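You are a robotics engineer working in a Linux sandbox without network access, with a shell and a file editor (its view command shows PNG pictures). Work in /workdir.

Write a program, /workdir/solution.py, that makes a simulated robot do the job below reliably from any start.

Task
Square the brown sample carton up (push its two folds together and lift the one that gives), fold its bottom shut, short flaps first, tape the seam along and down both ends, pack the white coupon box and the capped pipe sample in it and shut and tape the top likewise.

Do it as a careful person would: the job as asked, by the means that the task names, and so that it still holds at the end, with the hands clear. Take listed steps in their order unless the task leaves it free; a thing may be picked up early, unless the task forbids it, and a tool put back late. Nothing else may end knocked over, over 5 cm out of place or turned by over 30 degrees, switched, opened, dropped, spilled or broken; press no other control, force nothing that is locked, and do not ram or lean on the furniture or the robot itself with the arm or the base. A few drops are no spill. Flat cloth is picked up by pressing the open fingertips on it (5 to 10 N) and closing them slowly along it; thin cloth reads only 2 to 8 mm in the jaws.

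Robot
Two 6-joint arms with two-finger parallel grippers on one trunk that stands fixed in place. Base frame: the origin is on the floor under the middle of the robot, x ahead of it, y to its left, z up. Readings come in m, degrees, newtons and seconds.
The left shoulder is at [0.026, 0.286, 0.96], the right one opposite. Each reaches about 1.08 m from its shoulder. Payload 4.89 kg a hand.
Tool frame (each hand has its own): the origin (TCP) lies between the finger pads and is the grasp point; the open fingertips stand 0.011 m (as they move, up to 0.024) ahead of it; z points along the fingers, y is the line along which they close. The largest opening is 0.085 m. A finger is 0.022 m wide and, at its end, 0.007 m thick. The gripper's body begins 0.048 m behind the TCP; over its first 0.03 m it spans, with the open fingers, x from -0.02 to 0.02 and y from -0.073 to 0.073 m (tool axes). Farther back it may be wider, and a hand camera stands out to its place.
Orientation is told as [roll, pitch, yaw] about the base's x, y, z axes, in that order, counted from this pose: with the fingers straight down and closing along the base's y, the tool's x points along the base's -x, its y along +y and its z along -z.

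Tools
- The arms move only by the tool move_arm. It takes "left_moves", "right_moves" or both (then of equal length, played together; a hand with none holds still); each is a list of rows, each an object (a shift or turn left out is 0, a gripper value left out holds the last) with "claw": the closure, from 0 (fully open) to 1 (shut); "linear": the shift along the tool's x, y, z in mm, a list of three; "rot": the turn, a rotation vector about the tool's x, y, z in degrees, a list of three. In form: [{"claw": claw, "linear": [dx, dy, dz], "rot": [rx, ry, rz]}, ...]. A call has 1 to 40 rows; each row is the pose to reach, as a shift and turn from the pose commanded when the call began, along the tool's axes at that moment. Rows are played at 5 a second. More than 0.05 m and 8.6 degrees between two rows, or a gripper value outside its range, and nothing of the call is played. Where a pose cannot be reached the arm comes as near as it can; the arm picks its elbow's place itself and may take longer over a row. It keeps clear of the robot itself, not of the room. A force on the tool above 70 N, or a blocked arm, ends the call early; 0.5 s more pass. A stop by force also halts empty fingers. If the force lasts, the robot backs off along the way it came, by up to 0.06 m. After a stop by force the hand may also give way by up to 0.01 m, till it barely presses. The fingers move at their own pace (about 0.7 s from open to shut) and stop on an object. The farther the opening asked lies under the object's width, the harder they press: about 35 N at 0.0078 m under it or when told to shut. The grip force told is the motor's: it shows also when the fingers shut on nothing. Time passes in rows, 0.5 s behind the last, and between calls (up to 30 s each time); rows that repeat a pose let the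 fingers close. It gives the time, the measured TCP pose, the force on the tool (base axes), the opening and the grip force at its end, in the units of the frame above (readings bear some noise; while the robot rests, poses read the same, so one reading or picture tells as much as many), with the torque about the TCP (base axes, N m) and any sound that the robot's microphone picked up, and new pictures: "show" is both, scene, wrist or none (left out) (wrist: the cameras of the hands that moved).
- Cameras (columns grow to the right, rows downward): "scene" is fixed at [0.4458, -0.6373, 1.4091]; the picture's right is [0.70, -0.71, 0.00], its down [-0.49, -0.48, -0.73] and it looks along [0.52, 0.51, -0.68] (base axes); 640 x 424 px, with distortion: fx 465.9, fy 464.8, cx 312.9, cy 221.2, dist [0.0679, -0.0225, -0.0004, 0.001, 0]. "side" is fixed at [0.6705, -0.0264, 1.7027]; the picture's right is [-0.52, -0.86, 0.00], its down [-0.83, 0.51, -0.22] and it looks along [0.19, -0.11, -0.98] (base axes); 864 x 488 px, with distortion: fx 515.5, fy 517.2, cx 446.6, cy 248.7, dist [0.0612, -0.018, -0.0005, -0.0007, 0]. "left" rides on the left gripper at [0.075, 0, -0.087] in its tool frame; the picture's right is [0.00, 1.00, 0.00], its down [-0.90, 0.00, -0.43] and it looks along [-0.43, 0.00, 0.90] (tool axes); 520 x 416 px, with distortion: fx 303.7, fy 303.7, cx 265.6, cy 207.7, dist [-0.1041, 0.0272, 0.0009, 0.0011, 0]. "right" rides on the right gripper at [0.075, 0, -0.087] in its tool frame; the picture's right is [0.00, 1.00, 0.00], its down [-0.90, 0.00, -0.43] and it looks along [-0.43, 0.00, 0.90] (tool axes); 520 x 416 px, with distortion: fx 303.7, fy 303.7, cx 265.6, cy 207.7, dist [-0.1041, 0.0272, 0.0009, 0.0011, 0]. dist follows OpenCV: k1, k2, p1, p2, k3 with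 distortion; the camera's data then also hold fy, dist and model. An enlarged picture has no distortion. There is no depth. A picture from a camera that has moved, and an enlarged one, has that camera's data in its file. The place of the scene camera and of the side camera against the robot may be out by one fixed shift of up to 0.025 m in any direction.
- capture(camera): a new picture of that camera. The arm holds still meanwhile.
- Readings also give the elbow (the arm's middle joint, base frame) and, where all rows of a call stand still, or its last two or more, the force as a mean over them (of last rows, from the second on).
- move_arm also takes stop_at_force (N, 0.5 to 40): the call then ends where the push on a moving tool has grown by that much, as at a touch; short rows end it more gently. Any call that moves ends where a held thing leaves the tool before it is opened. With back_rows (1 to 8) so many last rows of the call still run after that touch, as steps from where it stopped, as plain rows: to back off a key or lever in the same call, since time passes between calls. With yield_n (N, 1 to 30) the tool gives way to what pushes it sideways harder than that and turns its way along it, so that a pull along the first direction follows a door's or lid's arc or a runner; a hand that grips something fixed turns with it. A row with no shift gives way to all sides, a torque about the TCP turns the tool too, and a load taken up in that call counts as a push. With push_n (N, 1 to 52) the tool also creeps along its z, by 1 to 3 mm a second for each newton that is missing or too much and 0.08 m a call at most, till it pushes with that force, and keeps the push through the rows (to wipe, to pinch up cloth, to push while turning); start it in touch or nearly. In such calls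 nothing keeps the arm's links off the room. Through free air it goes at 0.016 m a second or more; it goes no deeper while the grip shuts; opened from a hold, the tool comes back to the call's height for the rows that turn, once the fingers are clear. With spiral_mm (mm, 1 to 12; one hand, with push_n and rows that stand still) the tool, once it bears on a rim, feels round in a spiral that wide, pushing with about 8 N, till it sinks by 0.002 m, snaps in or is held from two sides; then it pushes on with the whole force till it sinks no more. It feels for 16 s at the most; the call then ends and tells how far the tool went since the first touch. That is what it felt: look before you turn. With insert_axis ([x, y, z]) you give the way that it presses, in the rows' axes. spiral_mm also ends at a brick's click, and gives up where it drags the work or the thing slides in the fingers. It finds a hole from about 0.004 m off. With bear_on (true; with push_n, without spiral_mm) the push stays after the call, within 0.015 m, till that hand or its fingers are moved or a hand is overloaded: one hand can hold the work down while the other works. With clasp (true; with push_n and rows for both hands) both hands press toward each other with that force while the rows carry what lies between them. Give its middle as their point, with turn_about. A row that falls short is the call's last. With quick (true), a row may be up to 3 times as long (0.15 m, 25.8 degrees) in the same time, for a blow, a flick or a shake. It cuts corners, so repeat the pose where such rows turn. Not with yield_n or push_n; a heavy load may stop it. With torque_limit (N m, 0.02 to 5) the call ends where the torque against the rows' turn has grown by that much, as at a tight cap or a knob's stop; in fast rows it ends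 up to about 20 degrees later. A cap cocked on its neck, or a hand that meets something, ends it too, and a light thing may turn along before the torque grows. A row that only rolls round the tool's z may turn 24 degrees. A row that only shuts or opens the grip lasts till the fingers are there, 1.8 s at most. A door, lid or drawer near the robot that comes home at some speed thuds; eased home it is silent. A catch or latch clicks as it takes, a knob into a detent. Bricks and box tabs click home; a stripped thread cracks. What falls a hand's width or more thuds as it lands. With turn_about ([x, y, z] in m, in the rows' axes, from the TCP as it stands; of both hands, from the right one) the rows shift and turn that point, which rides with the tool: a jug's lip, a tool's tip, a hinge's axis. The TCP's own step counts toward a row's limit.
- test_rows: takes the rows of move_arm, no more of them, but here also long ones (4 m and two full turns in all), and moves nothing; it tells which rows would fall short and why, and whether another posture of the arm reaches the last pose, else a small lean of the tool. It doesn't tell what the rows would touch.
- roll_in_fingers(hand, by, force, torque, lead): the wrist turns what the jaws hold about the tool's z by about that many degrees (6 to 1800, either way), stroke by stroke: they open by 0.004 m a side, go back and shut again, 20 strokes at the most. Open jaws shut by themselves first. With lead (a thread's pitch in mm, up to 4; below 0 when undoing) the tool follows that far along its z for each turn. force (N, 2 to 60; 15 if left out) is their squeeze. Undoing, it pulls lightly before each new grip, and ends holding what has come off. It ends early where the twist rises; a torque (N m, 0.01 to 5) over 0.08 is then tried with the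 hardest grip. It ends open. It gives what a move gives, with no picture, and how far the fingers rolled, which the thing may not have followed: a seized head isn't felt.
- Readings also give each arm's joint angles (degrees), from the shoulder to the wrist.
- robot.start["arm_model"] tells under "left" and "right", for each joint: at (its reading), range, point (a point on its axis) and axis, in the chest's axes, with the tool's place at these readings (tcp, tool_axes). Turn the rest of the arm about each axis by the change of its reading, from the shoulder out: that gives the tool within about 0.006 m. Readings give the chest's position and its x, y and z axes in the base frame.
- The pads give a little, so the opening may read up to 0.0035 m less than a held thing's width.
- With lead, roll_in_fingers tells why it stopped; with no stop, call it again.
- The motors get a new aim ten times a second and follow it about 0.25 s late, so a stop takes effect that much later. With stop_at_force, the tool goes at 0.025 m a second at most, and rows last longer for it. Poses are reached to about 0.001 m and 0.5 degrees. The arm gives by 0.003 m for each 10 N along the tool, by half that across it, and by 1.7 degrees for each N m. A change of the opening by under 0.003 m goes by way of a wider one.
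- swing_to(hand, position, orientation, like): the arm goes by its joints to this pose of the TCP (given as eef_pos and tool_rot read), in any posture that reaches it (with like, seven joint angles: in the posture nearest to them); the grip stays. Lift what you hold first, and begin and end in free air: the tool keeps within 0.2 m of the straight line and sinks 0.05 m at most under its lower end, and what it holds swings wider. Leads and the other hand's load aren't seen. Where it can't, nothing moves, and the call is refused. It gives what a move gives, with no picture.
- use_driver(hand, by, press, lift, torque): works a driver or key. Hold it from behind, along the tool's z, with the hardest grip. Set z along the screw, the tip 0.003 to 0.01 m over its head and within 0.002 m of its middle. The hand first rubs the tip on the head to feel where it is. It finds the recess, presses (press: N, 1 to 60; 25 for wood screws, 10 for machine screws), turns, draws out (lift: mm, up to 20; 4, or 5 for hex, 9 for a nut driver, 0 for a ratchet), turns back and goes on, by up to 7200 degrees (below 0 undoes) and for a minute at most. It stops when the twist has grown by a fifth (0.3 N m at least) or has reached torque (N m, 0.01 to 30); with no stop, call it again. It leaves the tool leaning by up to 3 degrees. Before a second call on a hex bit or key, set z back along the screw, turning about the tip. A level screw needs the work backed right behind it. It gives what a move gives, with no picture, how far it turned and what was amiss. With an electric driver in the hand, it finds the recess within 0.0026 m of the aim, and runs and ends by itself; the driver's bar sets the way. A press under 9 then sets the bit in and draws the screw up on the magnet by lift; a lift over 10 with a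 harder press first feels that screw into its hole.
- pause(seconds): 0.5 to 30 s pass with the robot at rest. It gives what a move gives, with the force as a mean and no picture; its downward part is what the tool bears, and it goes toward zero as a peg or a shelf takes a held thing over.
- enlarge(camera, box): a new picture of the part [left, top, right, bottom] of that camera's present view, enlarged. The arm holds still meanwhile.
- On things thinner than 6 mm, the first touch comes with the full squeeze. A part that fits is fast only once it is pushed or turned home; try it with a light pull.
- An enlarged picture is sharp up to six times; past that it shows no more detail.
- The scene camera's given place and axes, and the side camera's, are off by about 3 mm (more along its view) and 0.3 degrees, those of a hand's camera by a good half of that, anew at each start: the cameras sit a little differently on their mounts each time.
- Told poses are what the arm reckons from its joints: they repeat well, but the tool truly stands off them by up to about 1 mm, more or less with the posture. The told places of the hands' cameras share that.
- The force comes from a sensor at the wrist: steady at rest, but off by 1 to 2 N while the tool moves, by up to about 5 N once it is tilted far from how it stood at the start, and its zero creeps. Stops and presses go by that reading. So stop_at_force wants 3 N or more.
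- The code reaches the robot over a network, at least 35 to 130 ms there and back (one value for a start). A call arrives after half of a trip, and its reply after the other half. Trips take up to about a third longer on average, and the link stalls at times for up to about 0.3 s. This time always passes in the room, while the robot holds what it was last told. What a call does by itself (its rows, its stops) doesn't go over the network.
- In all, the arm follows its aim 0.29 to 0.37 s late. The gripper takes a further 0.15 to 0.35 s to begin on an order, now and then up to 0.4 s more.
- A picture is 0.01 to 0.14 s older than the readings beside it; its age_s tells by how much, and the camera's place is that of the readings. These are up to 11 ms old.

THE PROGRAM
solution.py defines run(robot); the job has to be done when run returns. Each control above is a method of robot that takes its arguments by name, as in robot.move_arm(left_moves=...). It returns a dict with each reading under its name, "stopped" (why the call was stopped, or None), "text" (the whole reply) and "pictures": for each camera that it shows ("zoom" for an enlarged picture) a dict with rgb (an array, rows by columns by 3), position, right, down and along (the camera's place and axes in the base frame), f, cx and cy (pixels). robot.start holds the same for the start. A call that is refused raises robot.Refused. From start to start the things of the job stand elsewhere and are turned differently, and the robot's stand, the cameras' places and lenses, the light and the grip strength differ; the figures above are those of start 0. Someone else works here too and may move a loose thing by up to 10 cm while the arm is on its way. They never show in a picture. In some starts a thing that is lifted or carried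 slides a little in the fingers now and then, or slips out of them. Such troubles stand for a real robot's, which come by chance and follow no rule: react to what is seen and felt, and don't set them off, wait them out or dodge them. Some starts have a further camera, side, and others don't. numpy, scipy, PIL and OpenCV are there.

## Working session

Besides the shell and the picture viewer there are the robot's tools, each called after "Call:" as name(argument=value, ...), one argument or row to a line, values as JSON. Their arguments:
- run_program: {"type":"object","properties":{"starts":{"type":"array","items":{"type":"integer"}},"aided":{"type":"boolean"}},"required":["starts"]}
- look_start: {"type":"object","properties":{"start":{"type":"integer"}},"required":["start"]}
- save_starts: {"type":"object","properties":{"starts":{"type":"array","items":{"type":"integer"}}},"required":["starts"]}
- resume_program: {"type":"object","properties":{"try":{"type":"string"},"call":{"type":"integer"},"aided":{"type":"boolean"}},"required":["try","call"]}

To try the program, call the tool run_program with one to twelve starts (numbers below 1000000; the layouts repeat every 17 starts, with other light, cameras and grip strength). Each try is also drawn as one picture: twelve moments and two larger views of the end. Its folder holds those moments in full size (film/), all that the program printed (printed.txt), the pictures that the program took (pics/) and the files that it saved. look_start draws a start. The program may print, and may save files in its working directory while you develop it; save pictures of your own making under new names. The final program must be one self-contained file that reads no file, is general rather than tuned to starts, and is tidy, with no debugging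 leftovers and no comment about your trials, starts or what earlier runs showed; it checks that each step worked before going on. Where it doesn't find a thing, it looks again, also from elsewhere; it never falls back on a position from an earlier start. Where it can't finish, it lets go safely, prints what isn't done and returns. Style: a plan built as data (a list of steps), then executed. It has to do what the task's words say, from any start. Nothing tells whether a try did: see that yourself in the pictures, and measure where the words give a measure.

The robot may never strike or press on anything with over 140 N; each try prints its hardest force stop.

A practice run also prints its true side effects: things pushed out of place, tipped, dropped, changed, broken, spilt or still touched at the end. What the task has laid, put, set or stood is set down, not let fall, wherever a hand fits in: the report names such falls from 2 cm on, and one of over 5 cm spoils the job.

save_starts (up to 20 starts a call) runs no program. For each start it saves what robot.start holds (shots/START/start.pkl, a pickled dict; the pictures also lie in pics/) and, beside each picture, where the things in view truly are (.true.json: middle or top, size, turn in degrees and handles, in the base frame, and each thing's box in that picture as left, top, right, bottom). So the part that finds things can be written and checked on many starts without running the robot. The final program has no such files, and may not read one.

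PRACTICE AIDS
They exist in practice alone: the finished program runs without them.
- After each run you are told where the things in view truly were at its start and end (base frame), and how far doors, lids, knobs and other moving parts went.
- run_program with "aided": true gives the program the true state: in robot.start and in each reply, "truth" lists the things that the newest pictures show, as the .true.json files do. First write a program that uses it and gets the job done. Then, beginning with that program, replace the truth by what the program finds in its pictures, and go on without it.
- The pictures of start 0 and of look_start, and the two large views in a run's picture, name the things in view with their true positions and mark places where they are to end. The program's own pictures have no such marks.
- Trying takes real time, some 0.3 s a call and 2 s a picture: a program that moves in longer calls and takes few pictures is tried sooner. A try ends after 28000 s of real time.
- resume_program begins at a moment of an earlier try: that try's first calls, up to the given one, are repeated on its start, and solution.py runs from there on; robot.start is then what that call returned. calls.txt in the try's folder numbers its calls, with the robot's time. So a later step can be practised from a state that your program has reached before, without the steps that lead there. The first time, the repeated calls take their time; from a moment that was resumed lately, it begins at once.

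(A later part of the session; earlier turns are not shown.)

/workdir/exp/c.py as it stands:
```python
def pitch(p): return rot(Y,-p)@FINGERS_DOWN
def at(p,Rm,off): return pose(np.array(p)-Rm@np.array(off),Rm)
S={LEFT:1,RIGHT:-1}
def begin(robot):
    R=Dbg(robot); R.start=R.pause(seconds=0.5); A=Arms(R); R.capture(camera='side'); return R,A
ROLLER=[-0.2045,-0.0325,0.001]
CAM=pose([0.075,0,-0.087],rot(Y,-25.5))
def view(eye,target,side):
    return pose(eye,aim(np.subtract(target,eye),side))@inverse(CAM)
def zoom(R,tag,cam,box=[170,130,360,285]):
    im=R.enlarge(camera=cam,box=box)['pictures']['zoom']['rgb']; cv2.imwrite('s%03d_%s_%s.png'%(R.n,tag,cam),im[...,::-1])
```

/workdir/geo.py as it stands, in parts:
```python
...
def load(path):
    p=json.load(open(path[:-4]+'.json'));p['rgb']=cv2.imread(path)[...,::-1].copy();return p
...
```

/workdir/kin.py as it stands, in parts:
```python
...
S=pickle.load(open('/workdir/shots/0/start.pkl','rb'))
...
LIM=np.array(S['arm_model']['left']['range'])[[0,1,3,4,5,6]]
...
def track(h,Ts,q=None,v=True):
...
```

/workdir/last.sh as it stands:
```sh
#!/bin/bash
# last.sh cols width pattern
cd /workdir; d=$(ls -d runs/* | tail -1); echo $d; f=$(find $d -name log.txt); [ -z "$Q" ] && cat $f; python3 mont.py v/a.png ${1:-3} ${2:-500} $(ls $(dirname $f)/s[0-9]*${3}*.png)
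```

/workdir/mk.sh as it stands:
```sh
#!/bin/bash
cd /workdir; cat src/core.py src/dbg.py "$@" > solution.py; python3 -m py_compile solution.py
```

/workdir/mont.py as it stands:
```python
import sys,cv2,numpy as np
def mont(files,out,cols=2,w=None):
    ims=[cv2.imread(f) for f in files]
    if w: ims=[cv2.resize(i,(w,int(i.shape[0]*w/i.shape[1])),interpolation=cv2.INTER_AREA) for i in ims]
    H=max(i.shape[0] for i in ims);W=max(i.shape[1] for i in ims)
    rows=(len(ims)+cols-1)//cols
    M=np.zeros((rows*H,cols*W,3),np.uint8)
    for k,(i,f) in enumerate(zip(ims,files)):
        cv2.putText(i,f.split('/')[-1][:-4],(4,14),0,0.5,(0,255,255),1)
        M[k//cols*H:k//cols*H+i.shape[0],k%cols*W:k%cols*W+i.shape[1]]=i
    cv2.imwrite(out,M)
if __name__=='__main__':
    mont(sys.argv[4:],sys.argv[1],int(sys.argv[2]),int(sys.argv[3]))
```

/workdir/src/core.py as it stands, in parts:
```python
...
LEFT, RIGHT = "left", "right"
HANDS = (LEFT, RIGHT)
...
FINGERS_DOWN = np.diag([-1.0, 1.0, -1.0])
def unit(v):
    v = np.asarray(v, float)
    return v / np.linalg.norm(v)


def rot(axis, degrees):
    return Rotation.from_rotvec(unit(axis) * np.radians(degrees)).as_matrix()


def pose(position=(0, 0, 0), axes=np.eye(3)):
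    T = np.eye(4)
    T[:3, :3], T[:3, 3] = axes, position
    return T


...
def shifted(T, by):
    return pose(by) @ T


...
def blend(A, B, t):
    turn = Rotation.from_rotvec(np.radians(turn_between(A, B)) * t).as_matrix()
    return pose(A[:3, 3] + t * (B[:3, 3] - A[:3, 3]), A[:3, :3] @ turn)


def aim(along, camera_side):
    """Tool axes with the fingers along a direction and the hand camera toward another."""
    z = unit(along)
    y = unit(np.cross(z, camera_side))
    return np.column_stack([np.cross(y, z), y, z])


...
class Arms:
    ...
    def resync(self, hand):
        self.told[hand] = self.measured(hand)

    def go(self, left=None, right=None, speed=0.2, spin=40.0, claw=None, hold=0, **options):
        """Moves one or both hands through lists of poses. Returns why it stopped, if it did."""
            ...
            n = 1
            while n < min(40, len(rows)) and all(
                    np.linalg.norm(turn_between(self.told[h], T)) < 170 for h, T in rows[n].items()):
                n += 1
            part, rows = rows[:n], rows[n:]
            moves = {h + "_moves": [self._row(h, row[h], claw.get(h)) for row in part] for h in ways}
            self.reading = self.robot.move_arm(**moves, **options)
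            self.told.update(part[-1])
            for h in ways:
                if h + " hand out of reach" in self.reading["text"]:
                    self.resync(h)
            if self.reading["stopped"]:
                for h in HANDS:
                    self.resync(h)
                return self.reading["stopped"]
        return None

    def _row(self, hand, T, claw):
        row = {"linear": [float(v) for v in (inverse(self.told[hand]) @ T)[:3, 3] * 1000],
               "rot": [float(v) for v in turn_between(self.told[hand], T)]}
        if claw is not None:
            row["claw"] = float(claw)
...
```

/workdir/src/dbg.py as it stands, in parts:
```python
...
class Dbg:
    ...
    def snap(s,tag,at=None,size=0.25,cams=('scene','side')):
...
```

View /workdir/v/a.png

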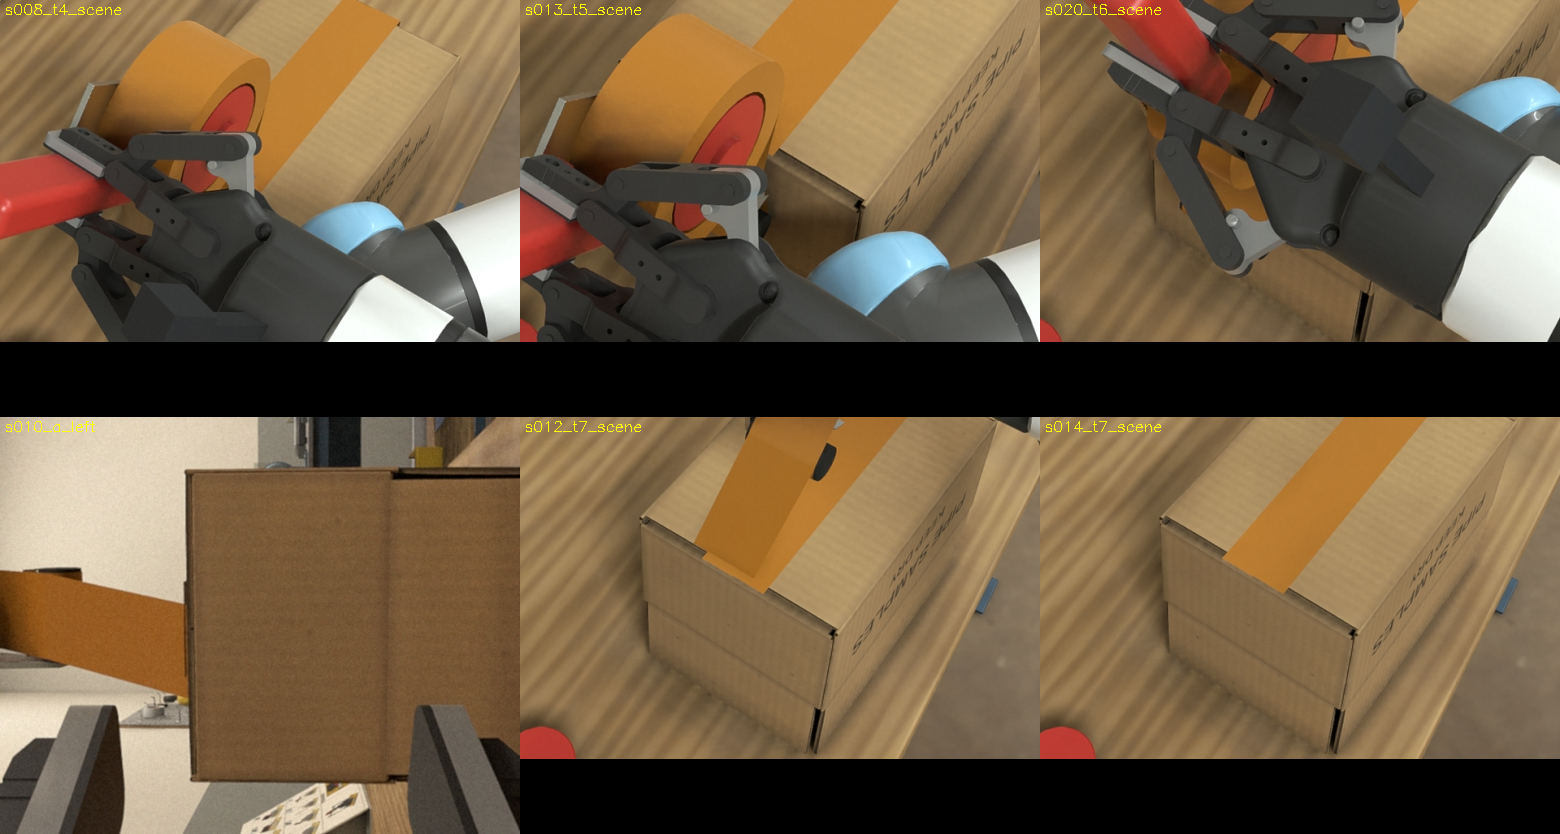

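```bash
cd /workdir; cat runs/002_start0/solution.py | tail -20; python3 mont.py v/a.png 4 400 runs/002_start0/pics/0{01,02,03,04,05,06,07,08,09,10}_zoom.png
```

```text
import numpy as np, cv2, json
def run(robot):
    print(robot.start.keys())
    print(robot.start.get('truth'))
    for cam,box in [('scene',[300,40,560,250]),('scene',[330,70,450,160]),('scene',[400,90,540,190]),('scene',[305,130,420,230]),('scene',[370,160,500,260]),('side',[540,40,720,220]),('scene',[400,290,590,424]),('side',[570,45,650,125]),('scene',[490,300,580,370]),('side',[370,130,630,380])]:
        r=robot.enlarge(camera=cam,box=box)
        print({k:(v if k!='rgb' else v.shape) for k,v in r['pictures']['zoom'].items()})
    print(r['text'])
    print(r.keys())
```

View /workdir/v/a.png

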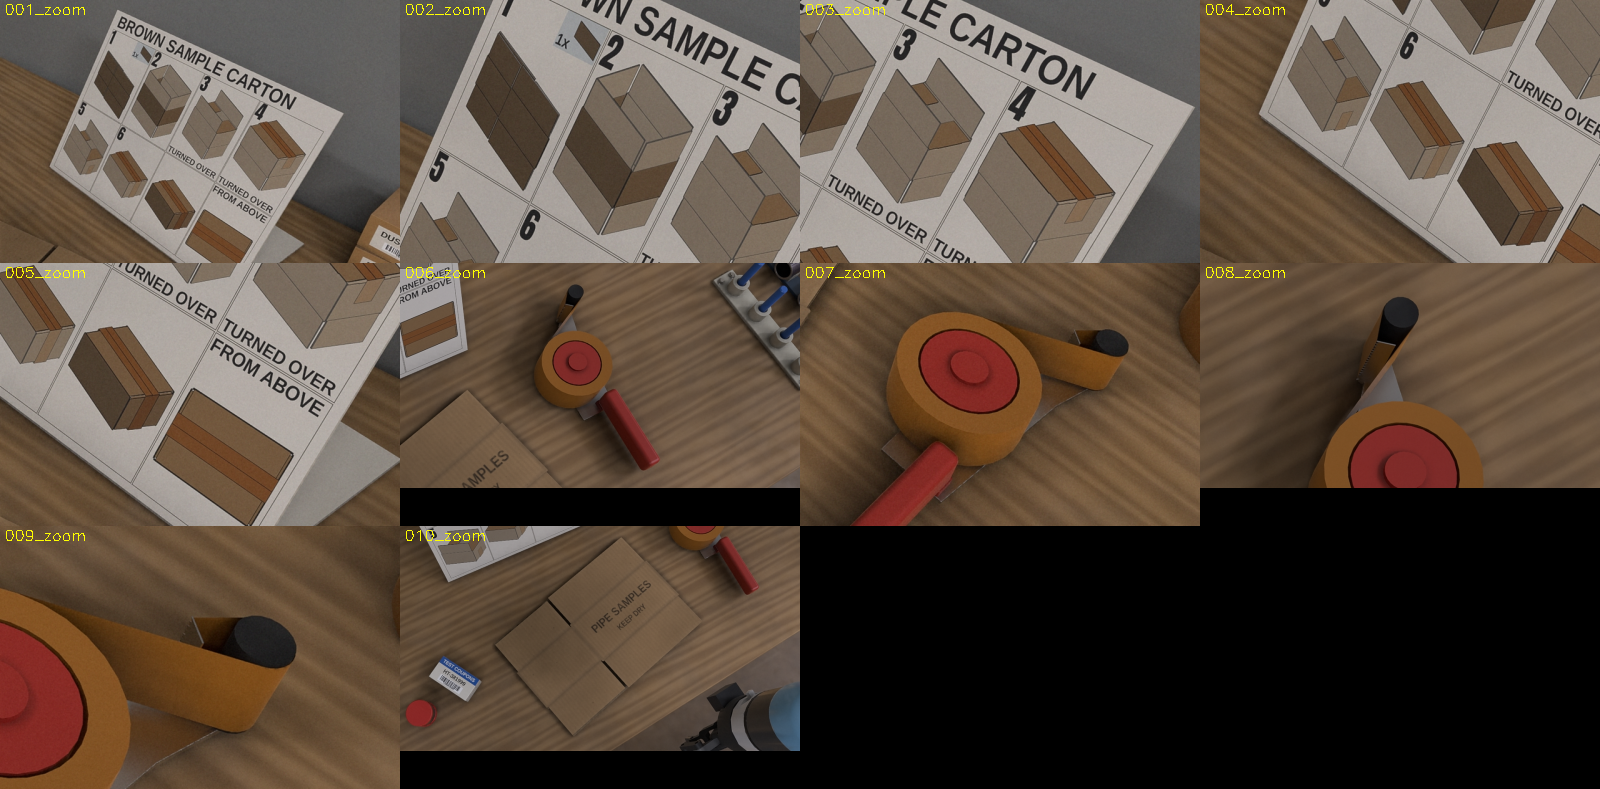

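```bash
cd /workdir
cat > /tmp/k1.py <<'E'
import sys; sys.path.insert(0,'/workdir')
from kin import *
def pitch(p): return rot(Y,-p)@FINGERS_DOWN
for p,flip in ((30,0),(45,180),(30,180)):
  print('p',p,flip)
  g=pose([0.03,0,0],pitch(p)@rot(Z,flip))
  def gun(x,z,lean):
    Rg=rot(Y,-lean)@np.column_stack([-Z,X,-Y])
    return pose([0.74+x,-0.03,0.918+z],Rg)@pose([-.2355,.0325,0])@g
  track('right',[pose([0.6,-0.4,1.0],FINGERS_DOWN@rot(Z,flip/2)),pose([0.75,-0.5,0.769])@g,pose([0.75,-0.5,1.0])@g,gun(0.13,0.05,8),gun(0.125,-0.05,8),gun(0.125,-0.125,8),gun(0,0.01,20),gun(-0.125,0.0,48),gun(-0.125,-0.125,48)])
E
python3 /tmp/k1.py; python3 -c "
import sys; sys.path.insert(0,'/workdir')
from kin import *
print(LIM); print(S['arm_model']['right']['range'])"
```

```text
p 30 0
right [ 0.6 -0.4  1. ] q [-12.   8. 103. 111.  90. -12.] err 0.000/0.000 step 4 w1 [ 0.475 -0.503  1.242] w2 [ 0.502 -0.379  1.242]
right [ 0.78  -0.5    0.769] q [-20.  44. 104. 177.  80. -18.] err 0.000/0.000 step 8 w1 [ 0.532 -0.588  0.931] w2 [ 0.577 -0.469  0.931]
right [ 0.78 -0.5   1.  ] q [-20.  22.  97. 148.  80. -18.] err 0.000/0.000 step 5 w1 [ 0.532 -0.588  1.162] w2 [ 0.577 -0.469  1.162]
right [ 0.874 -0.03   1.176] q [ 3. 48. 37. 99. 31. 96.] err 0.000/0.000 step 12 w1 [ 0.767 -0.372  1.272] w2 [ 0.76  -0.245  1.272]
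right [ 0.869 -0.03   1.076] q [  3.  48.  52. 114.  31.  97.] err 0.000/0.000 step 5 w1 [ 0.762 -0.372  1.172] w2 [ 0.755 -0.245  1.172]
right [ 0.869 -0.03   1.001] q [  3.  52.  57. 123.  31.  97.] err 0.000/0.000 step 4 w1 [ 0.762 -0.372  1.097] w2 [ 0.755 -0.245  1.097]
right [ 0.7   -0.03   1.132] q [  4.  22.  91. 140.  32.  98.] err 0.000/0.000 step 7 w1 [ 0.579 -0.373  1.201] w2 [ 0.57  -0.246  1.201]
right [ 0.484 -0.03   1.08 ] q [  8.   7. 134. 196.  36.  99.] err 0.000/0.000 step 9 w1 [ 0.355 -0.373  1.078] w2 [ 0.338 -0.247  1.078]
right [ 0.484 -0.03   0.955] q [  8.  29. 137. 221.  36.  99.] err 0.000/0.000 step 6 w1 [ 0.355 -0.373  0.953] w2 [ 0.338 -0.247  0.953]
p 45 180
right [ 0.6 -0.4  1. ] q [-12.   8. 103. 111.  90.  78.] err 0.000/0.000 step 6 w1 [ 0.475 -0.503  1.242] w2 [ 0.502 -0.379  1.242]
right [ 0.78  -0.5    0.769] q [-22.  49. 109. 201.  74. 164.] err 0.000/0.000 step 8 w1 [ 0.493 -0.59   0.872] w2 [ 0.541 -0.472  0.872]
right [ 0.78 -0.5   1.  ] q [-22.  22. 107. 172.  74. 164.] err 0.000/0.000 step 5 w1 [ 0.493 -0.59   1.103] w2 [ 0.541 -0.472  1.103]
right [ 0.874 -0.03   1.176] q [  6.  51.  25.  90.  46. 175.] err 1.807/1.807 step 8 w1 [ 0.766 -0.338  1.321] w2 [ 0.753 -0.211  1.321]
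right [ 0.869 -0.03   1.076] q [  6.  48.  46. 107.  46. 175.] err 1.805/1.805 step 8 w1 [ 0.762 -0.338  1.222] w2 [ 0.748 -0.211  1.222]
right [ 0.869 -0.03   1.001] q [  6.  50.  53. 117.  46. 175.] err 1.805/1.805 step 4 w1 [ 0.762 -0.338  1.147] w2 [ 0.748 -0.211  1.147]
right [ 0.7   -0.03   1.132] q [  8.  20.  87. 134.  48. 175.] err 1.838/1.838 step 7 w1 [ 0.572 -0.339  1.248] w2 [ 0.554 -0.214  1.248]
right [ 0.484 -0.03   1.08 ] q [ 15.   1. 133. 190.  57. 175.] err 1.868/1.868 step 9 w1 [ 0.335 -0.338  1.112] w2 [ 0.302 -0.215  1.112]
right [ 0.484 -0.03   0.955] q [ 15.  21. 139. 216.  57. 175.] err 1.868/1.868 step 6 w1 [ 0.335 -0.338  0.987] w2 [ 0.302 -0.216  0.987]
p 30 180
right [ 0.6 -0.4  1. ] q [-12.   8. 103. 111.  90.  78.] err 0.000/0.000 step 6 w1 [ 0.475 -0.503  1.242] w2 [ 0.502 -0.379  1.242]
right [ 0.78  -0.5    0.769] q [-20.  44. 104. 177.  80. 162.] err 0.000/0.000 step 7 w1 [ 0.532 -0.588  0.931] w2 [ 0.577 -0.469  0.931]
right [ 0.78 -0.5   1.  ] q [-20.  22.  97. 148.  80. 162.] err 0.000/0.000 step 5 w1 [ 0.532 -0.588  1.162] w2 [ 0.577 -0.469  1.162]
right [ 0.874 -0.03   1.176] q [  3.  48.  37.  99.  31. 175.] err 1.774/1.774 step 8 w1 [ 0.767 -0.372  1.272] w2 [ 0.759 -0.245  1.272]
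right [ 0.869 -0.03   1.076] q [  3.  48.  52. 114.  31. 175.] err 1.772/1.772 step 5 w1 [ 0.762 -0.372  1.173] w2 [ 0.755 -0.245  1.173]
right [ 0.869 -0.03   1.001] q [  3.  52.  57. 122.  31. 175.] err 1.772/1.772 step 4 w1 [ 0.762 -0.372  1.098] w2 [ 0.755 -0.245  1.098]
right [ 0.7   -0.03   1.132] q [  4.  22.  91. 140.  32. 175.] err 1.795/1.795 step 7 w1 [ 0.58  -0.373  1.201] w2 [ 0.57  -0.246  1.201]
right [ 0.484 -0.03   1.08 ] q [  8.   7. 134. 196.  36. 175.] err 1.811/1.811 step 9 w1 [ 0.355 -0.373  1.079] w2 [ 0.338 -0.247  1.079]
right [ 0.484 -0.03   0.955] q [  8.  28. 137. 221.  36. 175.] err 1.811/1.811 step 6 w1 [ 0.355 -0.373  0.954] w2 [ 0.338 -0.247  0.954]
[[-170.  170.]
 [ -95.  112.]
 [   2.  164.]
 [ -66.  273.]
 [-170.  170.]
 [-175.  175.]]
[[-170.0, 170.0], [-95.0, 112.0], [0.0, 0.0], [2.0, 164.0], [-66.0, 273.0], [-170.0, 170.0], [-175.0, 175.0]]
```

```bash
cd /workdir; cat > lay.py <<'E'
import json,glob,numpy as np,cv2,pickle
def things(s):
    d={}
    for f in sorted(glob.glob(f'/workdir/shots/{s}/pics/*.true.json')):
        for t in json.load(open(f))['things']: d[t['name']]=t
    return d
if __name__=='__main__':
  for s in range(17):
    d=things(s); c=d['brown sample carton']; yaw=c['yaw']+90; a=np.radians(yaw)
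    m=np.array(c['centre'][:2])-0.076*np.array([-np.sin(a),np.cos(a)])
    g=d.get('red tape gun'); b=d.get('white coupon box'); p=d.get('capped pipe sample')
    st=pickle.load(open(f'shots/{s}/start.pkl','rb'))
    print(s,'flat mid',m.round(2),yaw,'box',b and (b['centre'][:2],b['yaw']),'pipe',p and p['centre'][:2],'gun',g and (g['handles'][0][:2],g['yaw']),'cam',np.round(st['pictures']['scene']['position'],2),'side' in st['pictures'],[n for n in d if 'carton' not in n and n not in('red tape gun','white coupon box','capped pipe sample')])
E
python3 lay.py; cat top.py
```

```text
0 flat mid [ 0.82 -0.22] 10.0 box ([0.887, 0.082], -154.0) pipe [0.86, 0.173] gun None cam [ 0.45 -0.64  1.41] True []
1 flat mid [ 0.82 -0.21] 14.0 box ([0.664, 0.089], -53.0) pipe [0.792, 0.222] gun None cam [0.56 0.45 1.55] True []
2 flat mid [ 0.77 -0.07] -9.0 box ([0.809, 0.193], -103.0) pipe [0.73, 0.247] gun ([0.745, -0.469], 10.0) cam [ 0.99 -0.54  1.5 ] True []
3 flat mid [ 0.72 -0.36] 17.0 box ([0.844, -0.059], 67.0) pipe [0.651, -0.096] gun None cam [0.23 0.12 1.45] True []
4 flat mid [ 0.87 -0.13] 7.0 box ([0.998, 0.248], -28.0) pipe [0.815, 0.23] gun None cam [0.56 0.5  1.57] True []
5 flat mid [ 0.81 -0.14] 35.0 box ([0.888, 0.122], -102.0) pipe [0.744, 0.186] gun ([0.8, -0.525], 26.0) cam [ 0.55 -0.54  1.51] True []
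6 flat mid [ 0.77 -0.2 ] -27.0 box ([0.94, 0.062], -16.0) pipe [0.783, 0.182] gun ([0.733, -0.618], 17.0) cam [0.15 0.96 1.82] True []
7 flat mid [ 0.82 -0.22] 10.0 box ([0.867, 0.025], -179.0) pipe [0.691, 0.097] gun None cam [0.71 0.49 1.44] True []
8 flat mid [ 0.75 -0.16] -22.0 box ([0.692, 0.123], -117.0) pipe [0.913, 0.104] gun ([0.762, -0.491], 26.0) cam [0.32 0.82 1.48] True []
9 flat mid [ 0.83 -0.24] -13.0 box ([0.785, 0.046], -173.0) pipe [0.803, 0.13] gun None cam [ 0.41 -0.61  1.41] True []
10 flat mid [ 0.73 -0.27] -12.0 box ([0.67, 0.033], -72.0) pipe [0.762, 0.198] gun None cam [ 0.57 -0.81  1.34] True []
from geo import *
ims=[]
for s in range(17):
    d=pickle.load(open(f'shots/{s}/start.pkl','rb'))
    o=ortho(d['pictures']['side'],0.45,1.25,-0.75,0.55,0.74,0.003)
    for x in (0.6,0.8,1.0): cv2.line(o,(0,int((1.25-x)/.003)),(500,int((1.25-x)/.003)),(0,255,0),1)
    for y in (-0.4,0,0.4): cv2.line(o,(int((.55-y)/.003),0),(int((.55-y)/.003),500),(0,255,0),1)
    cv2.putText(o,str(s),(5,20),0,0.7,(255,255,0),2)
    ims.append(o)
ims+= [ims[0]*0]*3
cv2.imwrite('v/a.png',np.vstack([np.hstack(ims[4*i:4*i+4]) for i in range(5)])[...,::-1])
p=load('runs/002_start0/pics/006_zoom.png')
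print(onz(p,[(383,215),(307,215),(459,217),(380,63),(357,90),(374,93)],0.793))
print(onz(p,[(443,283),(466,272),(524,440),(560,422)],0.783))
p=load('runs/002_start0/pics/008_zoom.png')
print(onz(p,[(435,592),(397,592),(473,594),(383,655),(422,663)],0.793))
p=load('runs/002_start0/pics/009_zoom.png')
print(onz(p,[(1288-864,672-486),(1172-864,633-486),(1190-864,681-486)],0.793))
p=load('runs/002_start0/pics/007_zoom.png')
print(onz(p,[(1134-864,173)],0.793))Traceback (most recent call last):
  File "/workdir/lay.py", line 9, in <module>
    d=things(s); c=d['brown sample carton']; yaw=c['yaw']+90; a=np.radians(yaw)
                   ~^^^^^^^^^^^^^^^^^^^^^^^
KeyError: 'brown sample carton'
```

```bash
cd /workdir; ls shots/11/pics shots/0/pics; python3 top.py >/dev/null
```

```text
shots/0/pics:
000_left.json
000_left.png
000_left.true.json
000_right.json
000_right.png
000_right.true.json
000_scene.json
000_scene.png
000_scene.true.json
000_side.json
000_side.png
000_side.true.json

shots/11/pics:
000_left.json
000_left.png
000_left.true.json
000_right.json
000_right.png
000_right.true.json
000_scene.json
000_scene.png
000_scene.true.json
000_side.json
000_side.png
000_side.true.json
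```

View /workdir/v/a.png

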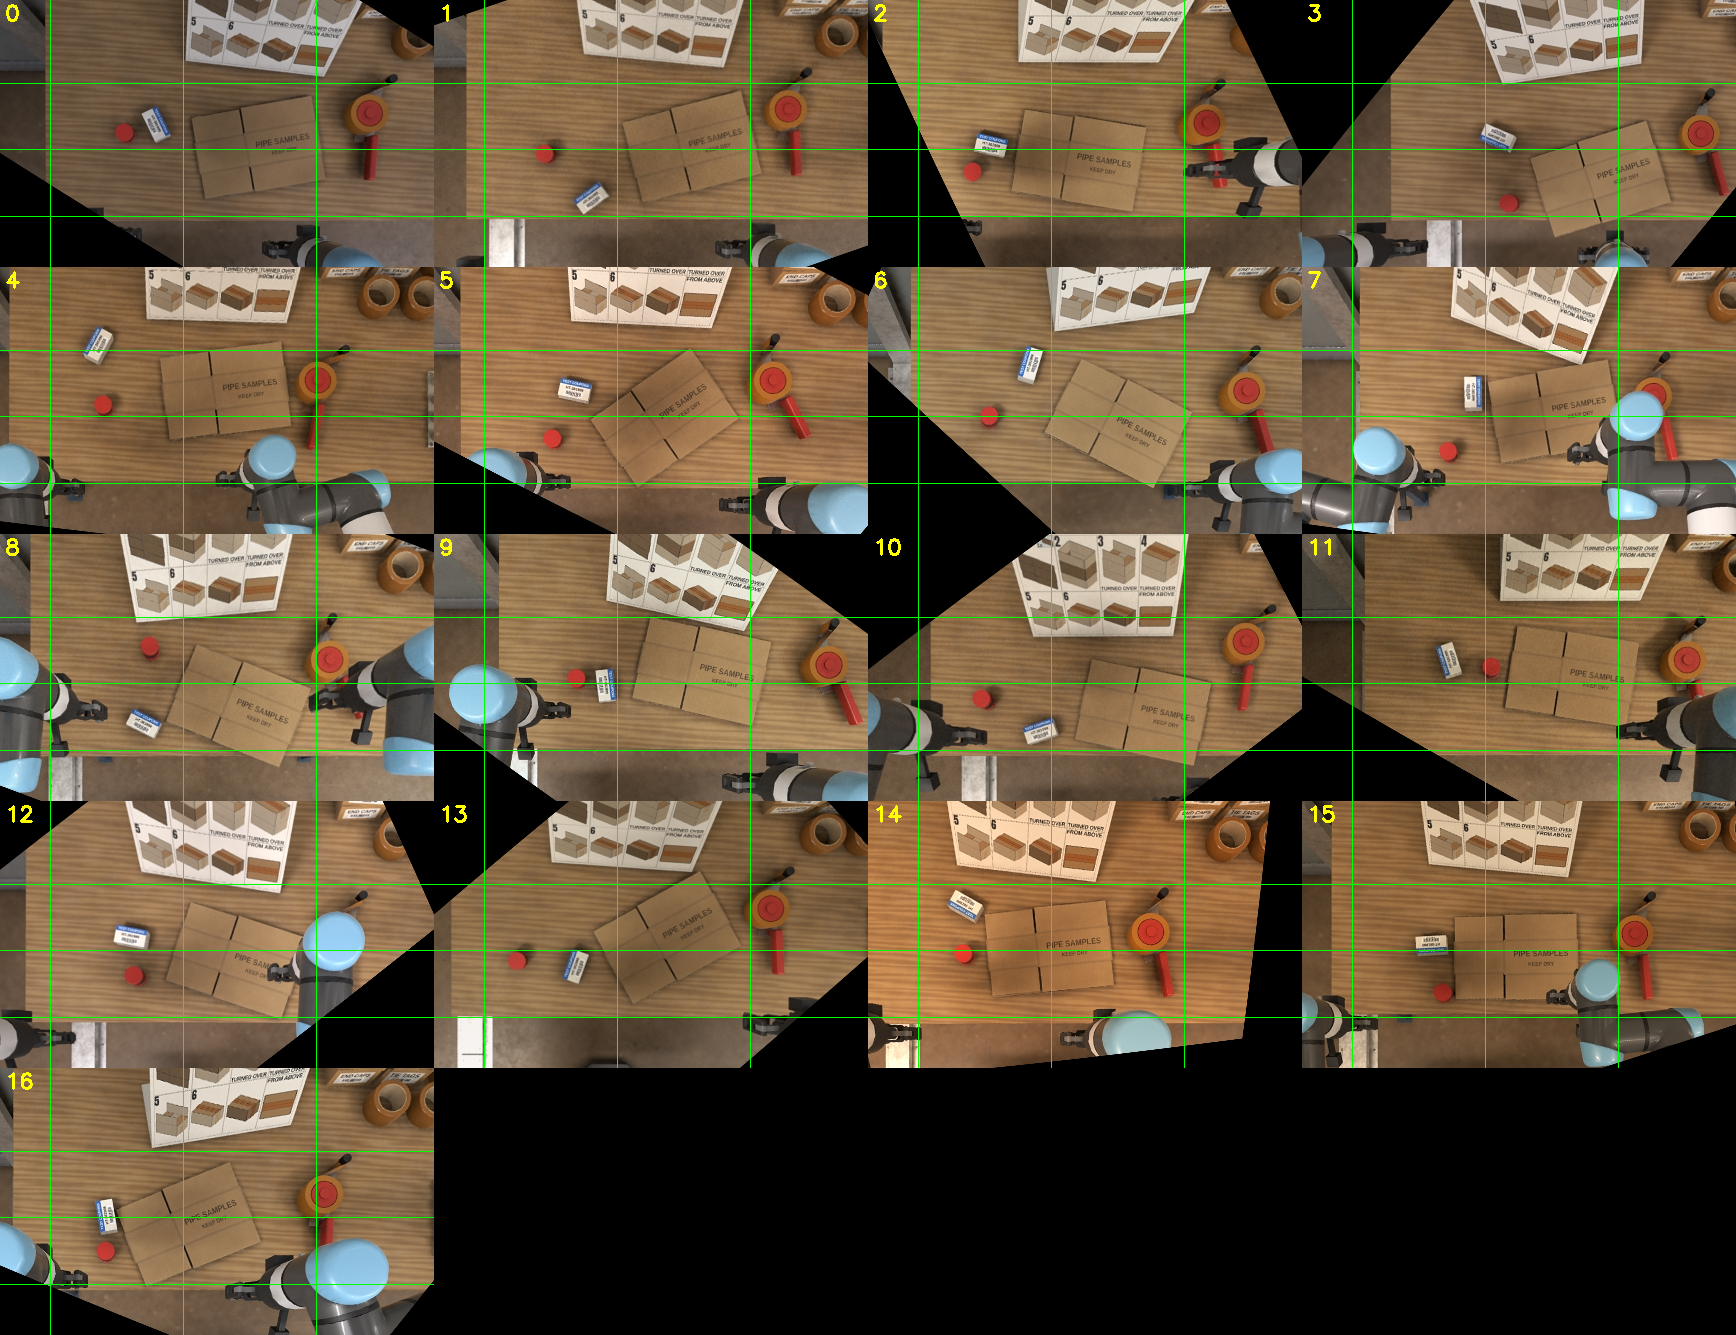

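```bash
cd /workdir; python3 - <<'E'
s=open('src/core.py').read()
s=s.replace('''            for h in ways:
                if h + " hand out of reach" in self.reading["text"]:
                    self.resync(h)
            if self.reading["stopped"]:
                for h in HANDS:
                    self.resync(h)
                return self.reading["stopped"]
''','''            if self.reading["stopped"]:
                for h in HANDS:
                    self.resync(h)
                return self.reading["stopped"]
            short = [h for h in ways if h + " hand out of reach" in self.reading["text"]]
            for h in short:
                self.resync(h)
            if short:
                return "out of reach"
''')
open('src/core.py','w').write(s)
E
cat >> exp/c.py <<'E'
GRASP=pose([0.035,0,0.001],pitch(35))
def gunpose(B,x,z,lean): return B@pose([x,0,z],rot(Y,-lean)@np.column_stack([-Z,X,-Y]))@pose([-.2355,.0325,0])@GRASP
E
cat > exp/e10.py <<'E'
def run(robot):
    R,A=begin(robot)
    B0=pose([0.7205,-0.0025,0.9165]); B=pose([0.74,-0.03,0.9165])
    g=pose([-0.0768,0,0.06],aim(-Z,-Y))
    A.go(right=pose([0.65,-0.35,1.05],aim(-Z,-X)),left=pose([0.65,0.15,1.1],FINGERS_DOWN),claw={LEFT:0.5})
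    A.go(left=[shifted(B0@g,Z*0.07),B0@g])
    A.go(claw={LEFT:1},hold=2)
    A.go(left=[blend(B0,B@pose(axes=rot(Z,-90)),t)@g for t in np.linspace(0,1,10)[1:]],hold=3)
    A.go(claw={LEFT:0.5},hold=2)
    A.go(left=shifted(A.told[LEFT],Z*0.08))
    def long(s,a):
        Rm=rot(X,-s*35)@aim(-Z,s*Y)
        return B@at(np.array([0,s*0.0768,0])+rot(X,s*a)@np.array([0,s*0.002,0.055]),Rm,[-0.011 if a<55 else 0.011,0,0.024])
    def long(s,a):
        Rm=rot(X,-s*35)@aim(-Z,s*Y)
        n=rot(X,s*a)@(s*Y)
        return B@at(np.array([0,s*0.0768,0])+rot(X,s*a)@np.array([0,s*0.002,0.055])+n*0.011*abs(n@Rm[:,0]),Rm,[0,0,0.024])
    def sweep(f,a0,a1): A.go(**{h:[f(S[h],a) for a in np.linspace(a0,a1,6)[1:]] for h in HANDS},speed=0.08,hold=3)
    A.go(**{h:[shifted(long(S[h],-20),Z*0.07),long(S[h],-20)] for h in HANDS},claw={LEFT:1,RIGHT:1})
    sweep(long,-20,45);sweep(long,45,90);sweep(long,90,93)
    sweep(long,93,20)
    A.go(left=pose([0.7,0.25,1.05],aim([0,-0.5,-1],Y)),right=pose([0.72,-0.2,1.05],aim([0,0.2,-1],-Y)))
    R.capture(camera='side')
    g=R.truth['red tape gun']; R.p(g)
    G=pose(g['handles'][0],rot(Z,g['yaw']))
    T=G@GRASP
    A.go(right=[shifted(T,Z*0.15),T],speed=0.1,claw={RIGHT:0.3})
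    A.go(claw={RIGHT:1},hold=3)
    R.snap('gun',G[:3,3],cams=['right','scene'])
    A.go(right=shifted(T,Z*0.25),speed=0.08,hold=4)
    R.capture(camera='side')
    R.p(A.reading['right_moment'],R.truth['red tape gun'])
    R.snap('gun',G[:3,3],cams=['right'])
    A.go(right=shifted(gunpose(B,0.05,0.05,8),-Y*0.2),hold=3)
    R.snap('gun',[0.75,-0.1,1.0],0.3,cams=['right','scene'])
E
./mk.sh exp/c.py exp/e10.py
```

```text
(no output)
```

Call:
resume_program(
  try="009_start4",
  call=95,
  aided=true,
)

```text
start 4: the program ran to its end; ended at 225 s after 26 calls; force stops 0; side effects: tape gun is still touched; picture: runs/015_start4/film.png
truly, at the start (base frame, m): brown sample carton middle [0.857, -0.057, 0.742], turned -83.0 degrees; white coupon box middle [0.998, 0.248, 0.756], turned -28.0 degrees; brown sample carton inside top [0.813, -0.062, 0.818], turned -83.0 degrees; capped pipe sample middle [0.815, 0.23, 0.762], turned -21.0 degrees; brown sample carton front bottom flap middle [0.769, -0.067, 0.742], turned to 0.0 degrees (shut 90.0, open 0.0); brown sample carton left bottom flap middle [0.768, -0.032, 0.748], turned to 0.0 degrees (shut 90.0, open 0.0); brown sample carton back bottom flap middle [0.787, -0.216, 0.751], turned to 0.0 degrees (shut 90.0, open 0.0); brown sample carton right bottom flap middle [0.795, -0.25, 0.744], turned to -0.0 degrees (shut 90.0, open 0.0); brown sample carton left wall middle [0.853, -0.022, 0.748], turned to 2.0 degrees (shut 90.0, open 0.0); brown sample carton back wall middle [0.875, -0.205, 0.751], turned to 178.0 degrees (shut 90.0, open 0.0)
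truly, at the end (base frame, m): brown sample carton middle [0.741, 0.048, 0.866], turned -179.0 degrees; white coupon box middle [0.998, 0.248, 0.756], turned -28.0 degrees; brown sample carton inside top [0.742, -0.029, 0.911], turned -179.0 degrees; capped pipe sample middle [0.815, 0.23, 0.762], turned -21.0 degrees; red tape gun middle [0.819, -0.231, 1.115], turned 0.0 degrees; brown sample carton front bottom flap middle [0.741, 0.02, 0.943], turned to 47.9 degrees (shut 90.0, open 0.0); brown sample carton back bottom flap middle [0.737, -0.077, 0.943], turned to 48.1 degrees (shut 90.0, open 0.0); brown sample carton right bottom flap middle [0.665, -0.032, 0.91], turned to 95.3 degrees (shut 90.0, open 0.0); brown sample carton left bottom flap middle [0.813, -0.026, 0.908], turned to 98.4 degrees (shut 90.0, open 0.0); brown sample carton back wall middle [0.738, -0.106, 0.866], turned to 92.4 degrees (shut 90.0, open 0.0); brown sample carton front top flap middle [0.741, 0.047, 0.778], turned to 1.0 degrees (shut 90.0, open 0.0); brown sample carton right wall middle [0.627, -0.031, 0.866], turned to 87.6 degrees (shut 90.0, open 0.0); brown sample carton left wall middle [0.851, -0.026, 0.866], turned to 87.6 degrees (shut 90.0, open 0.0); brown sample carton right top flap middle [0.627, -0.031, 0.782], turned to -0.0 degrees (shut 90.0, open 0.0); brown sample carton left top flap middle [0.851, -0.026, 0.782], turned to 0.0 degrees (shut 90.0, open 0.0); brown sample carton back top flap middle [0.738, -0.105, 0.778], turned to 0.7 degrees (shut 90.0, open 0.0)
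truly, parts that move: brown sample carton front bottom flap turns from 90 (shut) to 0 (open) degrees: 0 at the start, -0.2 to 88.2 on the way, 47.9 at the end; brown sample carton left bottom flap turns from 90 (shut) to 0 (open) degrees: 0 at the start, 0 to 98.6 on the way, 98.4 at the end; brown sample carton back bottom flap turns from 90 (shut) to 0 (open) degrees: 0 at the start, 0 to 88.8 on the way, 48.1 at the end; brown sample carton right bottom flap turns from 90 (shut) to 0 (open) degrees: -0 at the start, -0 to 95.5 on the way, 95.3 at the end; brown sample carton left wall turns from 90 (shut) to 0 (open) degrees: 2 at the start, 2 to 89.3 on the way, 87.6 at the end; brown sample carton back wall turns from 90 (shut) to 0 (open) degrees: 178 at the start, 90.7 to 178 on the way, 92.4 at the end; brown sample carton right wall turns from 90 (shut) to 0 (open) degrees: 89.3 at the start, 87.6 to 89.3 on the way, 87.6 at the end; brown sample carton left top flap turns from 90 (shut) to 0 (open) degrees: 0 at the start, 0 to 0 on the way, 0 at the end
```

```bash
cd /workdir; ./last.sh 3 450
```

```text
runs/015_start4
#1 pause L[712,104,1026] F[0.7,0.1,-1.3] o0.0 R[714,-105,1030] F[-0.8,0.6,0.1] o0.0 W=89.3 lb=99 rb=96 C[644,-2,866] y-90 t90
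#3  L[650,151,1100] F[0.8,-0.2,-0.5] o42.8 R[650,-350,1049] F[0.0,0.0,0.2] o0.0 W=89.3 lb=99 rb=96 C[644,-2,866] y-90 t90
#4  L[644,-3,976] F[0.8,-0.8,-0.1] o42.8 W=89.3 lb=99 rb=96 C[644,-2,866] y-90 t90
#5  L[644,-2,977] F[0.0,-0.6,-0.6] o3.6 W=89.3 lb=99 rb=96 C[644,-2,866] y-90 t90
#6  L[740,47,977] F[-0.5,-0.8,-0.7] o3.6 W=88.7 lb=98 rb=95 C[740,47,867] y-180 t90
#7  L[740,47,977] F[-0.2,-0.6,0.1] o42.8 W=88.7 lb=98 rb=95 C[740,47,866] y180 t90
#8  L[740,47,1056] F[1.1,-0.3,-1.6] o42.8 W=88.7 lb=98 rb=95 C[740,47,866] y180 t90
#9  L[740,91,984] F[-0.2,-1.1,-0.2] o0.0 R[740,-152,984] F[-0.8,1.6,0.0] o0.0 W=88.7 lb=98 rb=95 C[740,47,866] y180 t90
#10  L[740,26,979] F[1.3,4.6,1.2] o0.0 R[740,-87,980] F[-1.5,-5.5,1.7] o0.0 W=87.6 bb=42 fb=44 ft=1 lb=98 rb=95 C[741,48,866] y-179 t90
#11  L[740,6,948] F[0.0,2.2,5.9] o0.0 R[741,-67,948] F[-1.6,-3.0,6.2] o0.0 W=87.6 bb=85 fb=85 ft=1 lb=98 rb=95 C[741,48,866] y-179 t90
#12  L[740,6,946] F[-0.5,0.7,5.5] o0.0 R[740,-66,945] F[0.0,-1.4,6.1] o0.0 W=87.6 bb=89 fb=88 ft=1 lb=98 rb=95 C[741,48,866] y-179 t90
#13  L[740,50,992] F[-0.6,-2.1,-0.6] o0.0 R[740,-109,990] F[-0.1,1.5,-0.3] o0.0 W=87.6 bb=48 fb=48 ft=1 lb=98 rb=95 C[741,48,866] y-179 t90
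#14  L[700,251,1049] F[0.7,-1.0,-0.4] o0.0 R[720,-200,1050] F[-0.1,0.2,0.5] o0.0 W=87.6 bb=48 fb=48 ft=1 lb=98 rb=95 C[741,48,866] y-179 t90
{'name': 'red tape gun', 'centre': [0.844, -0.395, 0.769], 'size': [0.307, 0.125, 0.058], 'yaw': -12.0, 'tilt': 0, 'foot_top_z': [0.74, 0.798], 'handles': [[0.749, -0.392, 0.769]]}
#16  R[784,-399,770] F[1.4,-0.7,0.3] o59.2 W=87.6 bb=48 fb=48 ft=1 lb=98 rb=95 C[741,48,866] y-179 t90
#17  R[784,-399,770] F[3.1,-1.3,1.0] o22.0 W=87.6 bb=48 fb=48 ft=1 lb=98 rb=95 C[741,48,866] y-179 t90
  snap gun #20 W=87.6 bb=48 fb=48 ft=1 lb=98 rb=95 C[741,48,866] y-179 t90
#21  R[784,-400,1019] F[0.9,-1.1,-5.3] o22.0 W=87.6 bb=48 fb=48 ft=1 lb=98 rb=95 C[741,48,866] y-179 t90
[0.06, 0.34, 0.02] {'name': 'red tape gun', 'centre': [0.843, -0.395, 1.019], 'size': [0.307, 0.125, 0.058], 'yaw': -12.0, 'tilt': 0, 'foot_top_z': [0.989, 1.049], 'handles': [[0.748, -0.392, 1.018]]}
  snap gun #23 W=87.6 bb=48 fb=48 ft=1 lb=98 rb=95 C[741,48,866] y-179 t90
#24  R[794,-232,1170] F[-0.1,1.4,-4.1] o22.0 W=87.6 bb=48 fb=48 ft=1 lb=98 rb=95 C[741,48,866] y-179 t90
  snap gun #26 W=87.6 bb=48 fb=48 ft=1 lb=98 rb=95 C[741,48,866] y-179 t90
```

View /workdir/v/a.png

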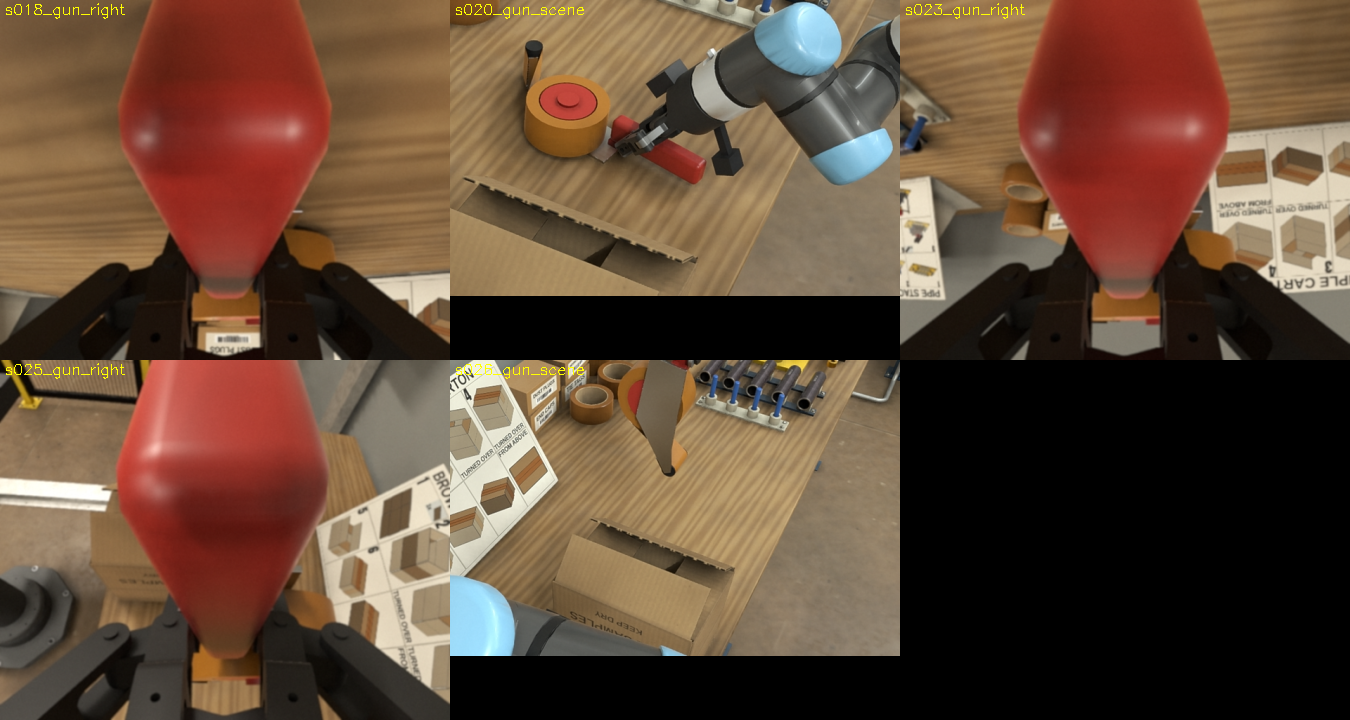

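```bash
cd /workdir; cat > exp/e11.py <<'E'
def run(robot):
    R,A=begin(robot)
    B=pose([0.7393,-0.029,0.918],rot(Z,1.3))
    out=unit([-1,1,0]); RL=aim(-Z*np.cos(np.radians(40))-out*np.sin(np.radians(40)),out)
    def hold(x,z): return B@at([x,0,z],RL,[0.011,0,0.011])
    A.go(left=[hold(-0.06,0.12),hold(-0.06,0.07)],claw={LEFT:0})
    A.go(left=hold(-0.06,-0.004),speed=0.04,hold=3)
    def gun(x,z,l): return gunpose(B,x,z,l)
    A.go(right=[gun(0.15,0.05,8),gun(0.145,-0.05,8)],hold=3)
    A.go(right=gun(0.1255,-0.05,8),speed=0.02,hold=3)
    for d in (0.003,0.006): A.go(right=gun(0.1255-d,-0.05,8),speed=0.02,hold=3)
    A.go(right=gun(0.1195,-0.003,8),speed=0.02,hold=3)
    A.go(right=[gun(0.1135+0.007*np.cos(a),0.01*np.sin(a),8) for a in np.radians([0,30,60,90])],speed=0.02,hold=3)
    for x in (0.08,0.02): A.go(right=gun(x,0.010,8),speed=0.03,hold=3)
    R.snap('t2',[0.74,-0.03,0.92],0.2,cams=['scene'])
    A.go(left=hold(-0.06,0.04),speed=0.04,hold=3)
    R2=rot(X,-50)@aim(-Z,Y)
    def hold2(z): return B@at([0.04,0.05,z],R2,[0.011,0,0.011])
    A.go(left=shifted(hold2(0.05),Y*0.1))
    A.go(right=gun(-0.06,0.009,35),speed=0.04,spin=15,hold=3)
    A.go(right=gun(-0.105,0.008,50),speed=0.04,spin=15,hold=3)
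    A.go(left=[hold2(0.03),hold2(0.005)],speed=0.1)
    A.go(left=hold2(-0.004),speed=0.02,hold=3)
    A.go(right=[gun(-0.1135-0.008*np.sin(a),0.008*np.cos(a)-0.004*np.sin(a),50) for a in np.radians([0,30,60,90])],speed=0.02,hold=3)
    for z in (-0.02,-0.035,-0.05):
        A.go(right=gun(-0.1215,z,50),speed=0.02,hold=3)
    R.snap('t5',[0.68,-0.03,0.92],0.2,cams=['scene','side'])
    for l in (45,40,36,32,28,24):
        A.go(right=gun(-0.1215-max(0,39-l)*0.0004,-0.05,l),speed=0.03,hold=3)
        R.p(l,A.reading['right_moment'])
    R.snap('t6',[0.63,-0.03,0.88],0.12,cams=['scene'])
    A.go(right=gun(-0.15,-0.05,24),speed=0.03,hold=3)
    R.snap('t6',[0.63,-0.03,0.88],0.12,cams=['scene'])
E
./mk.sh exp/c.py exp/e11.py; tail -2 runs/015_start4/calls.txt
```

```text
120 225.2 s capture
121 225.3 s enlarge
```

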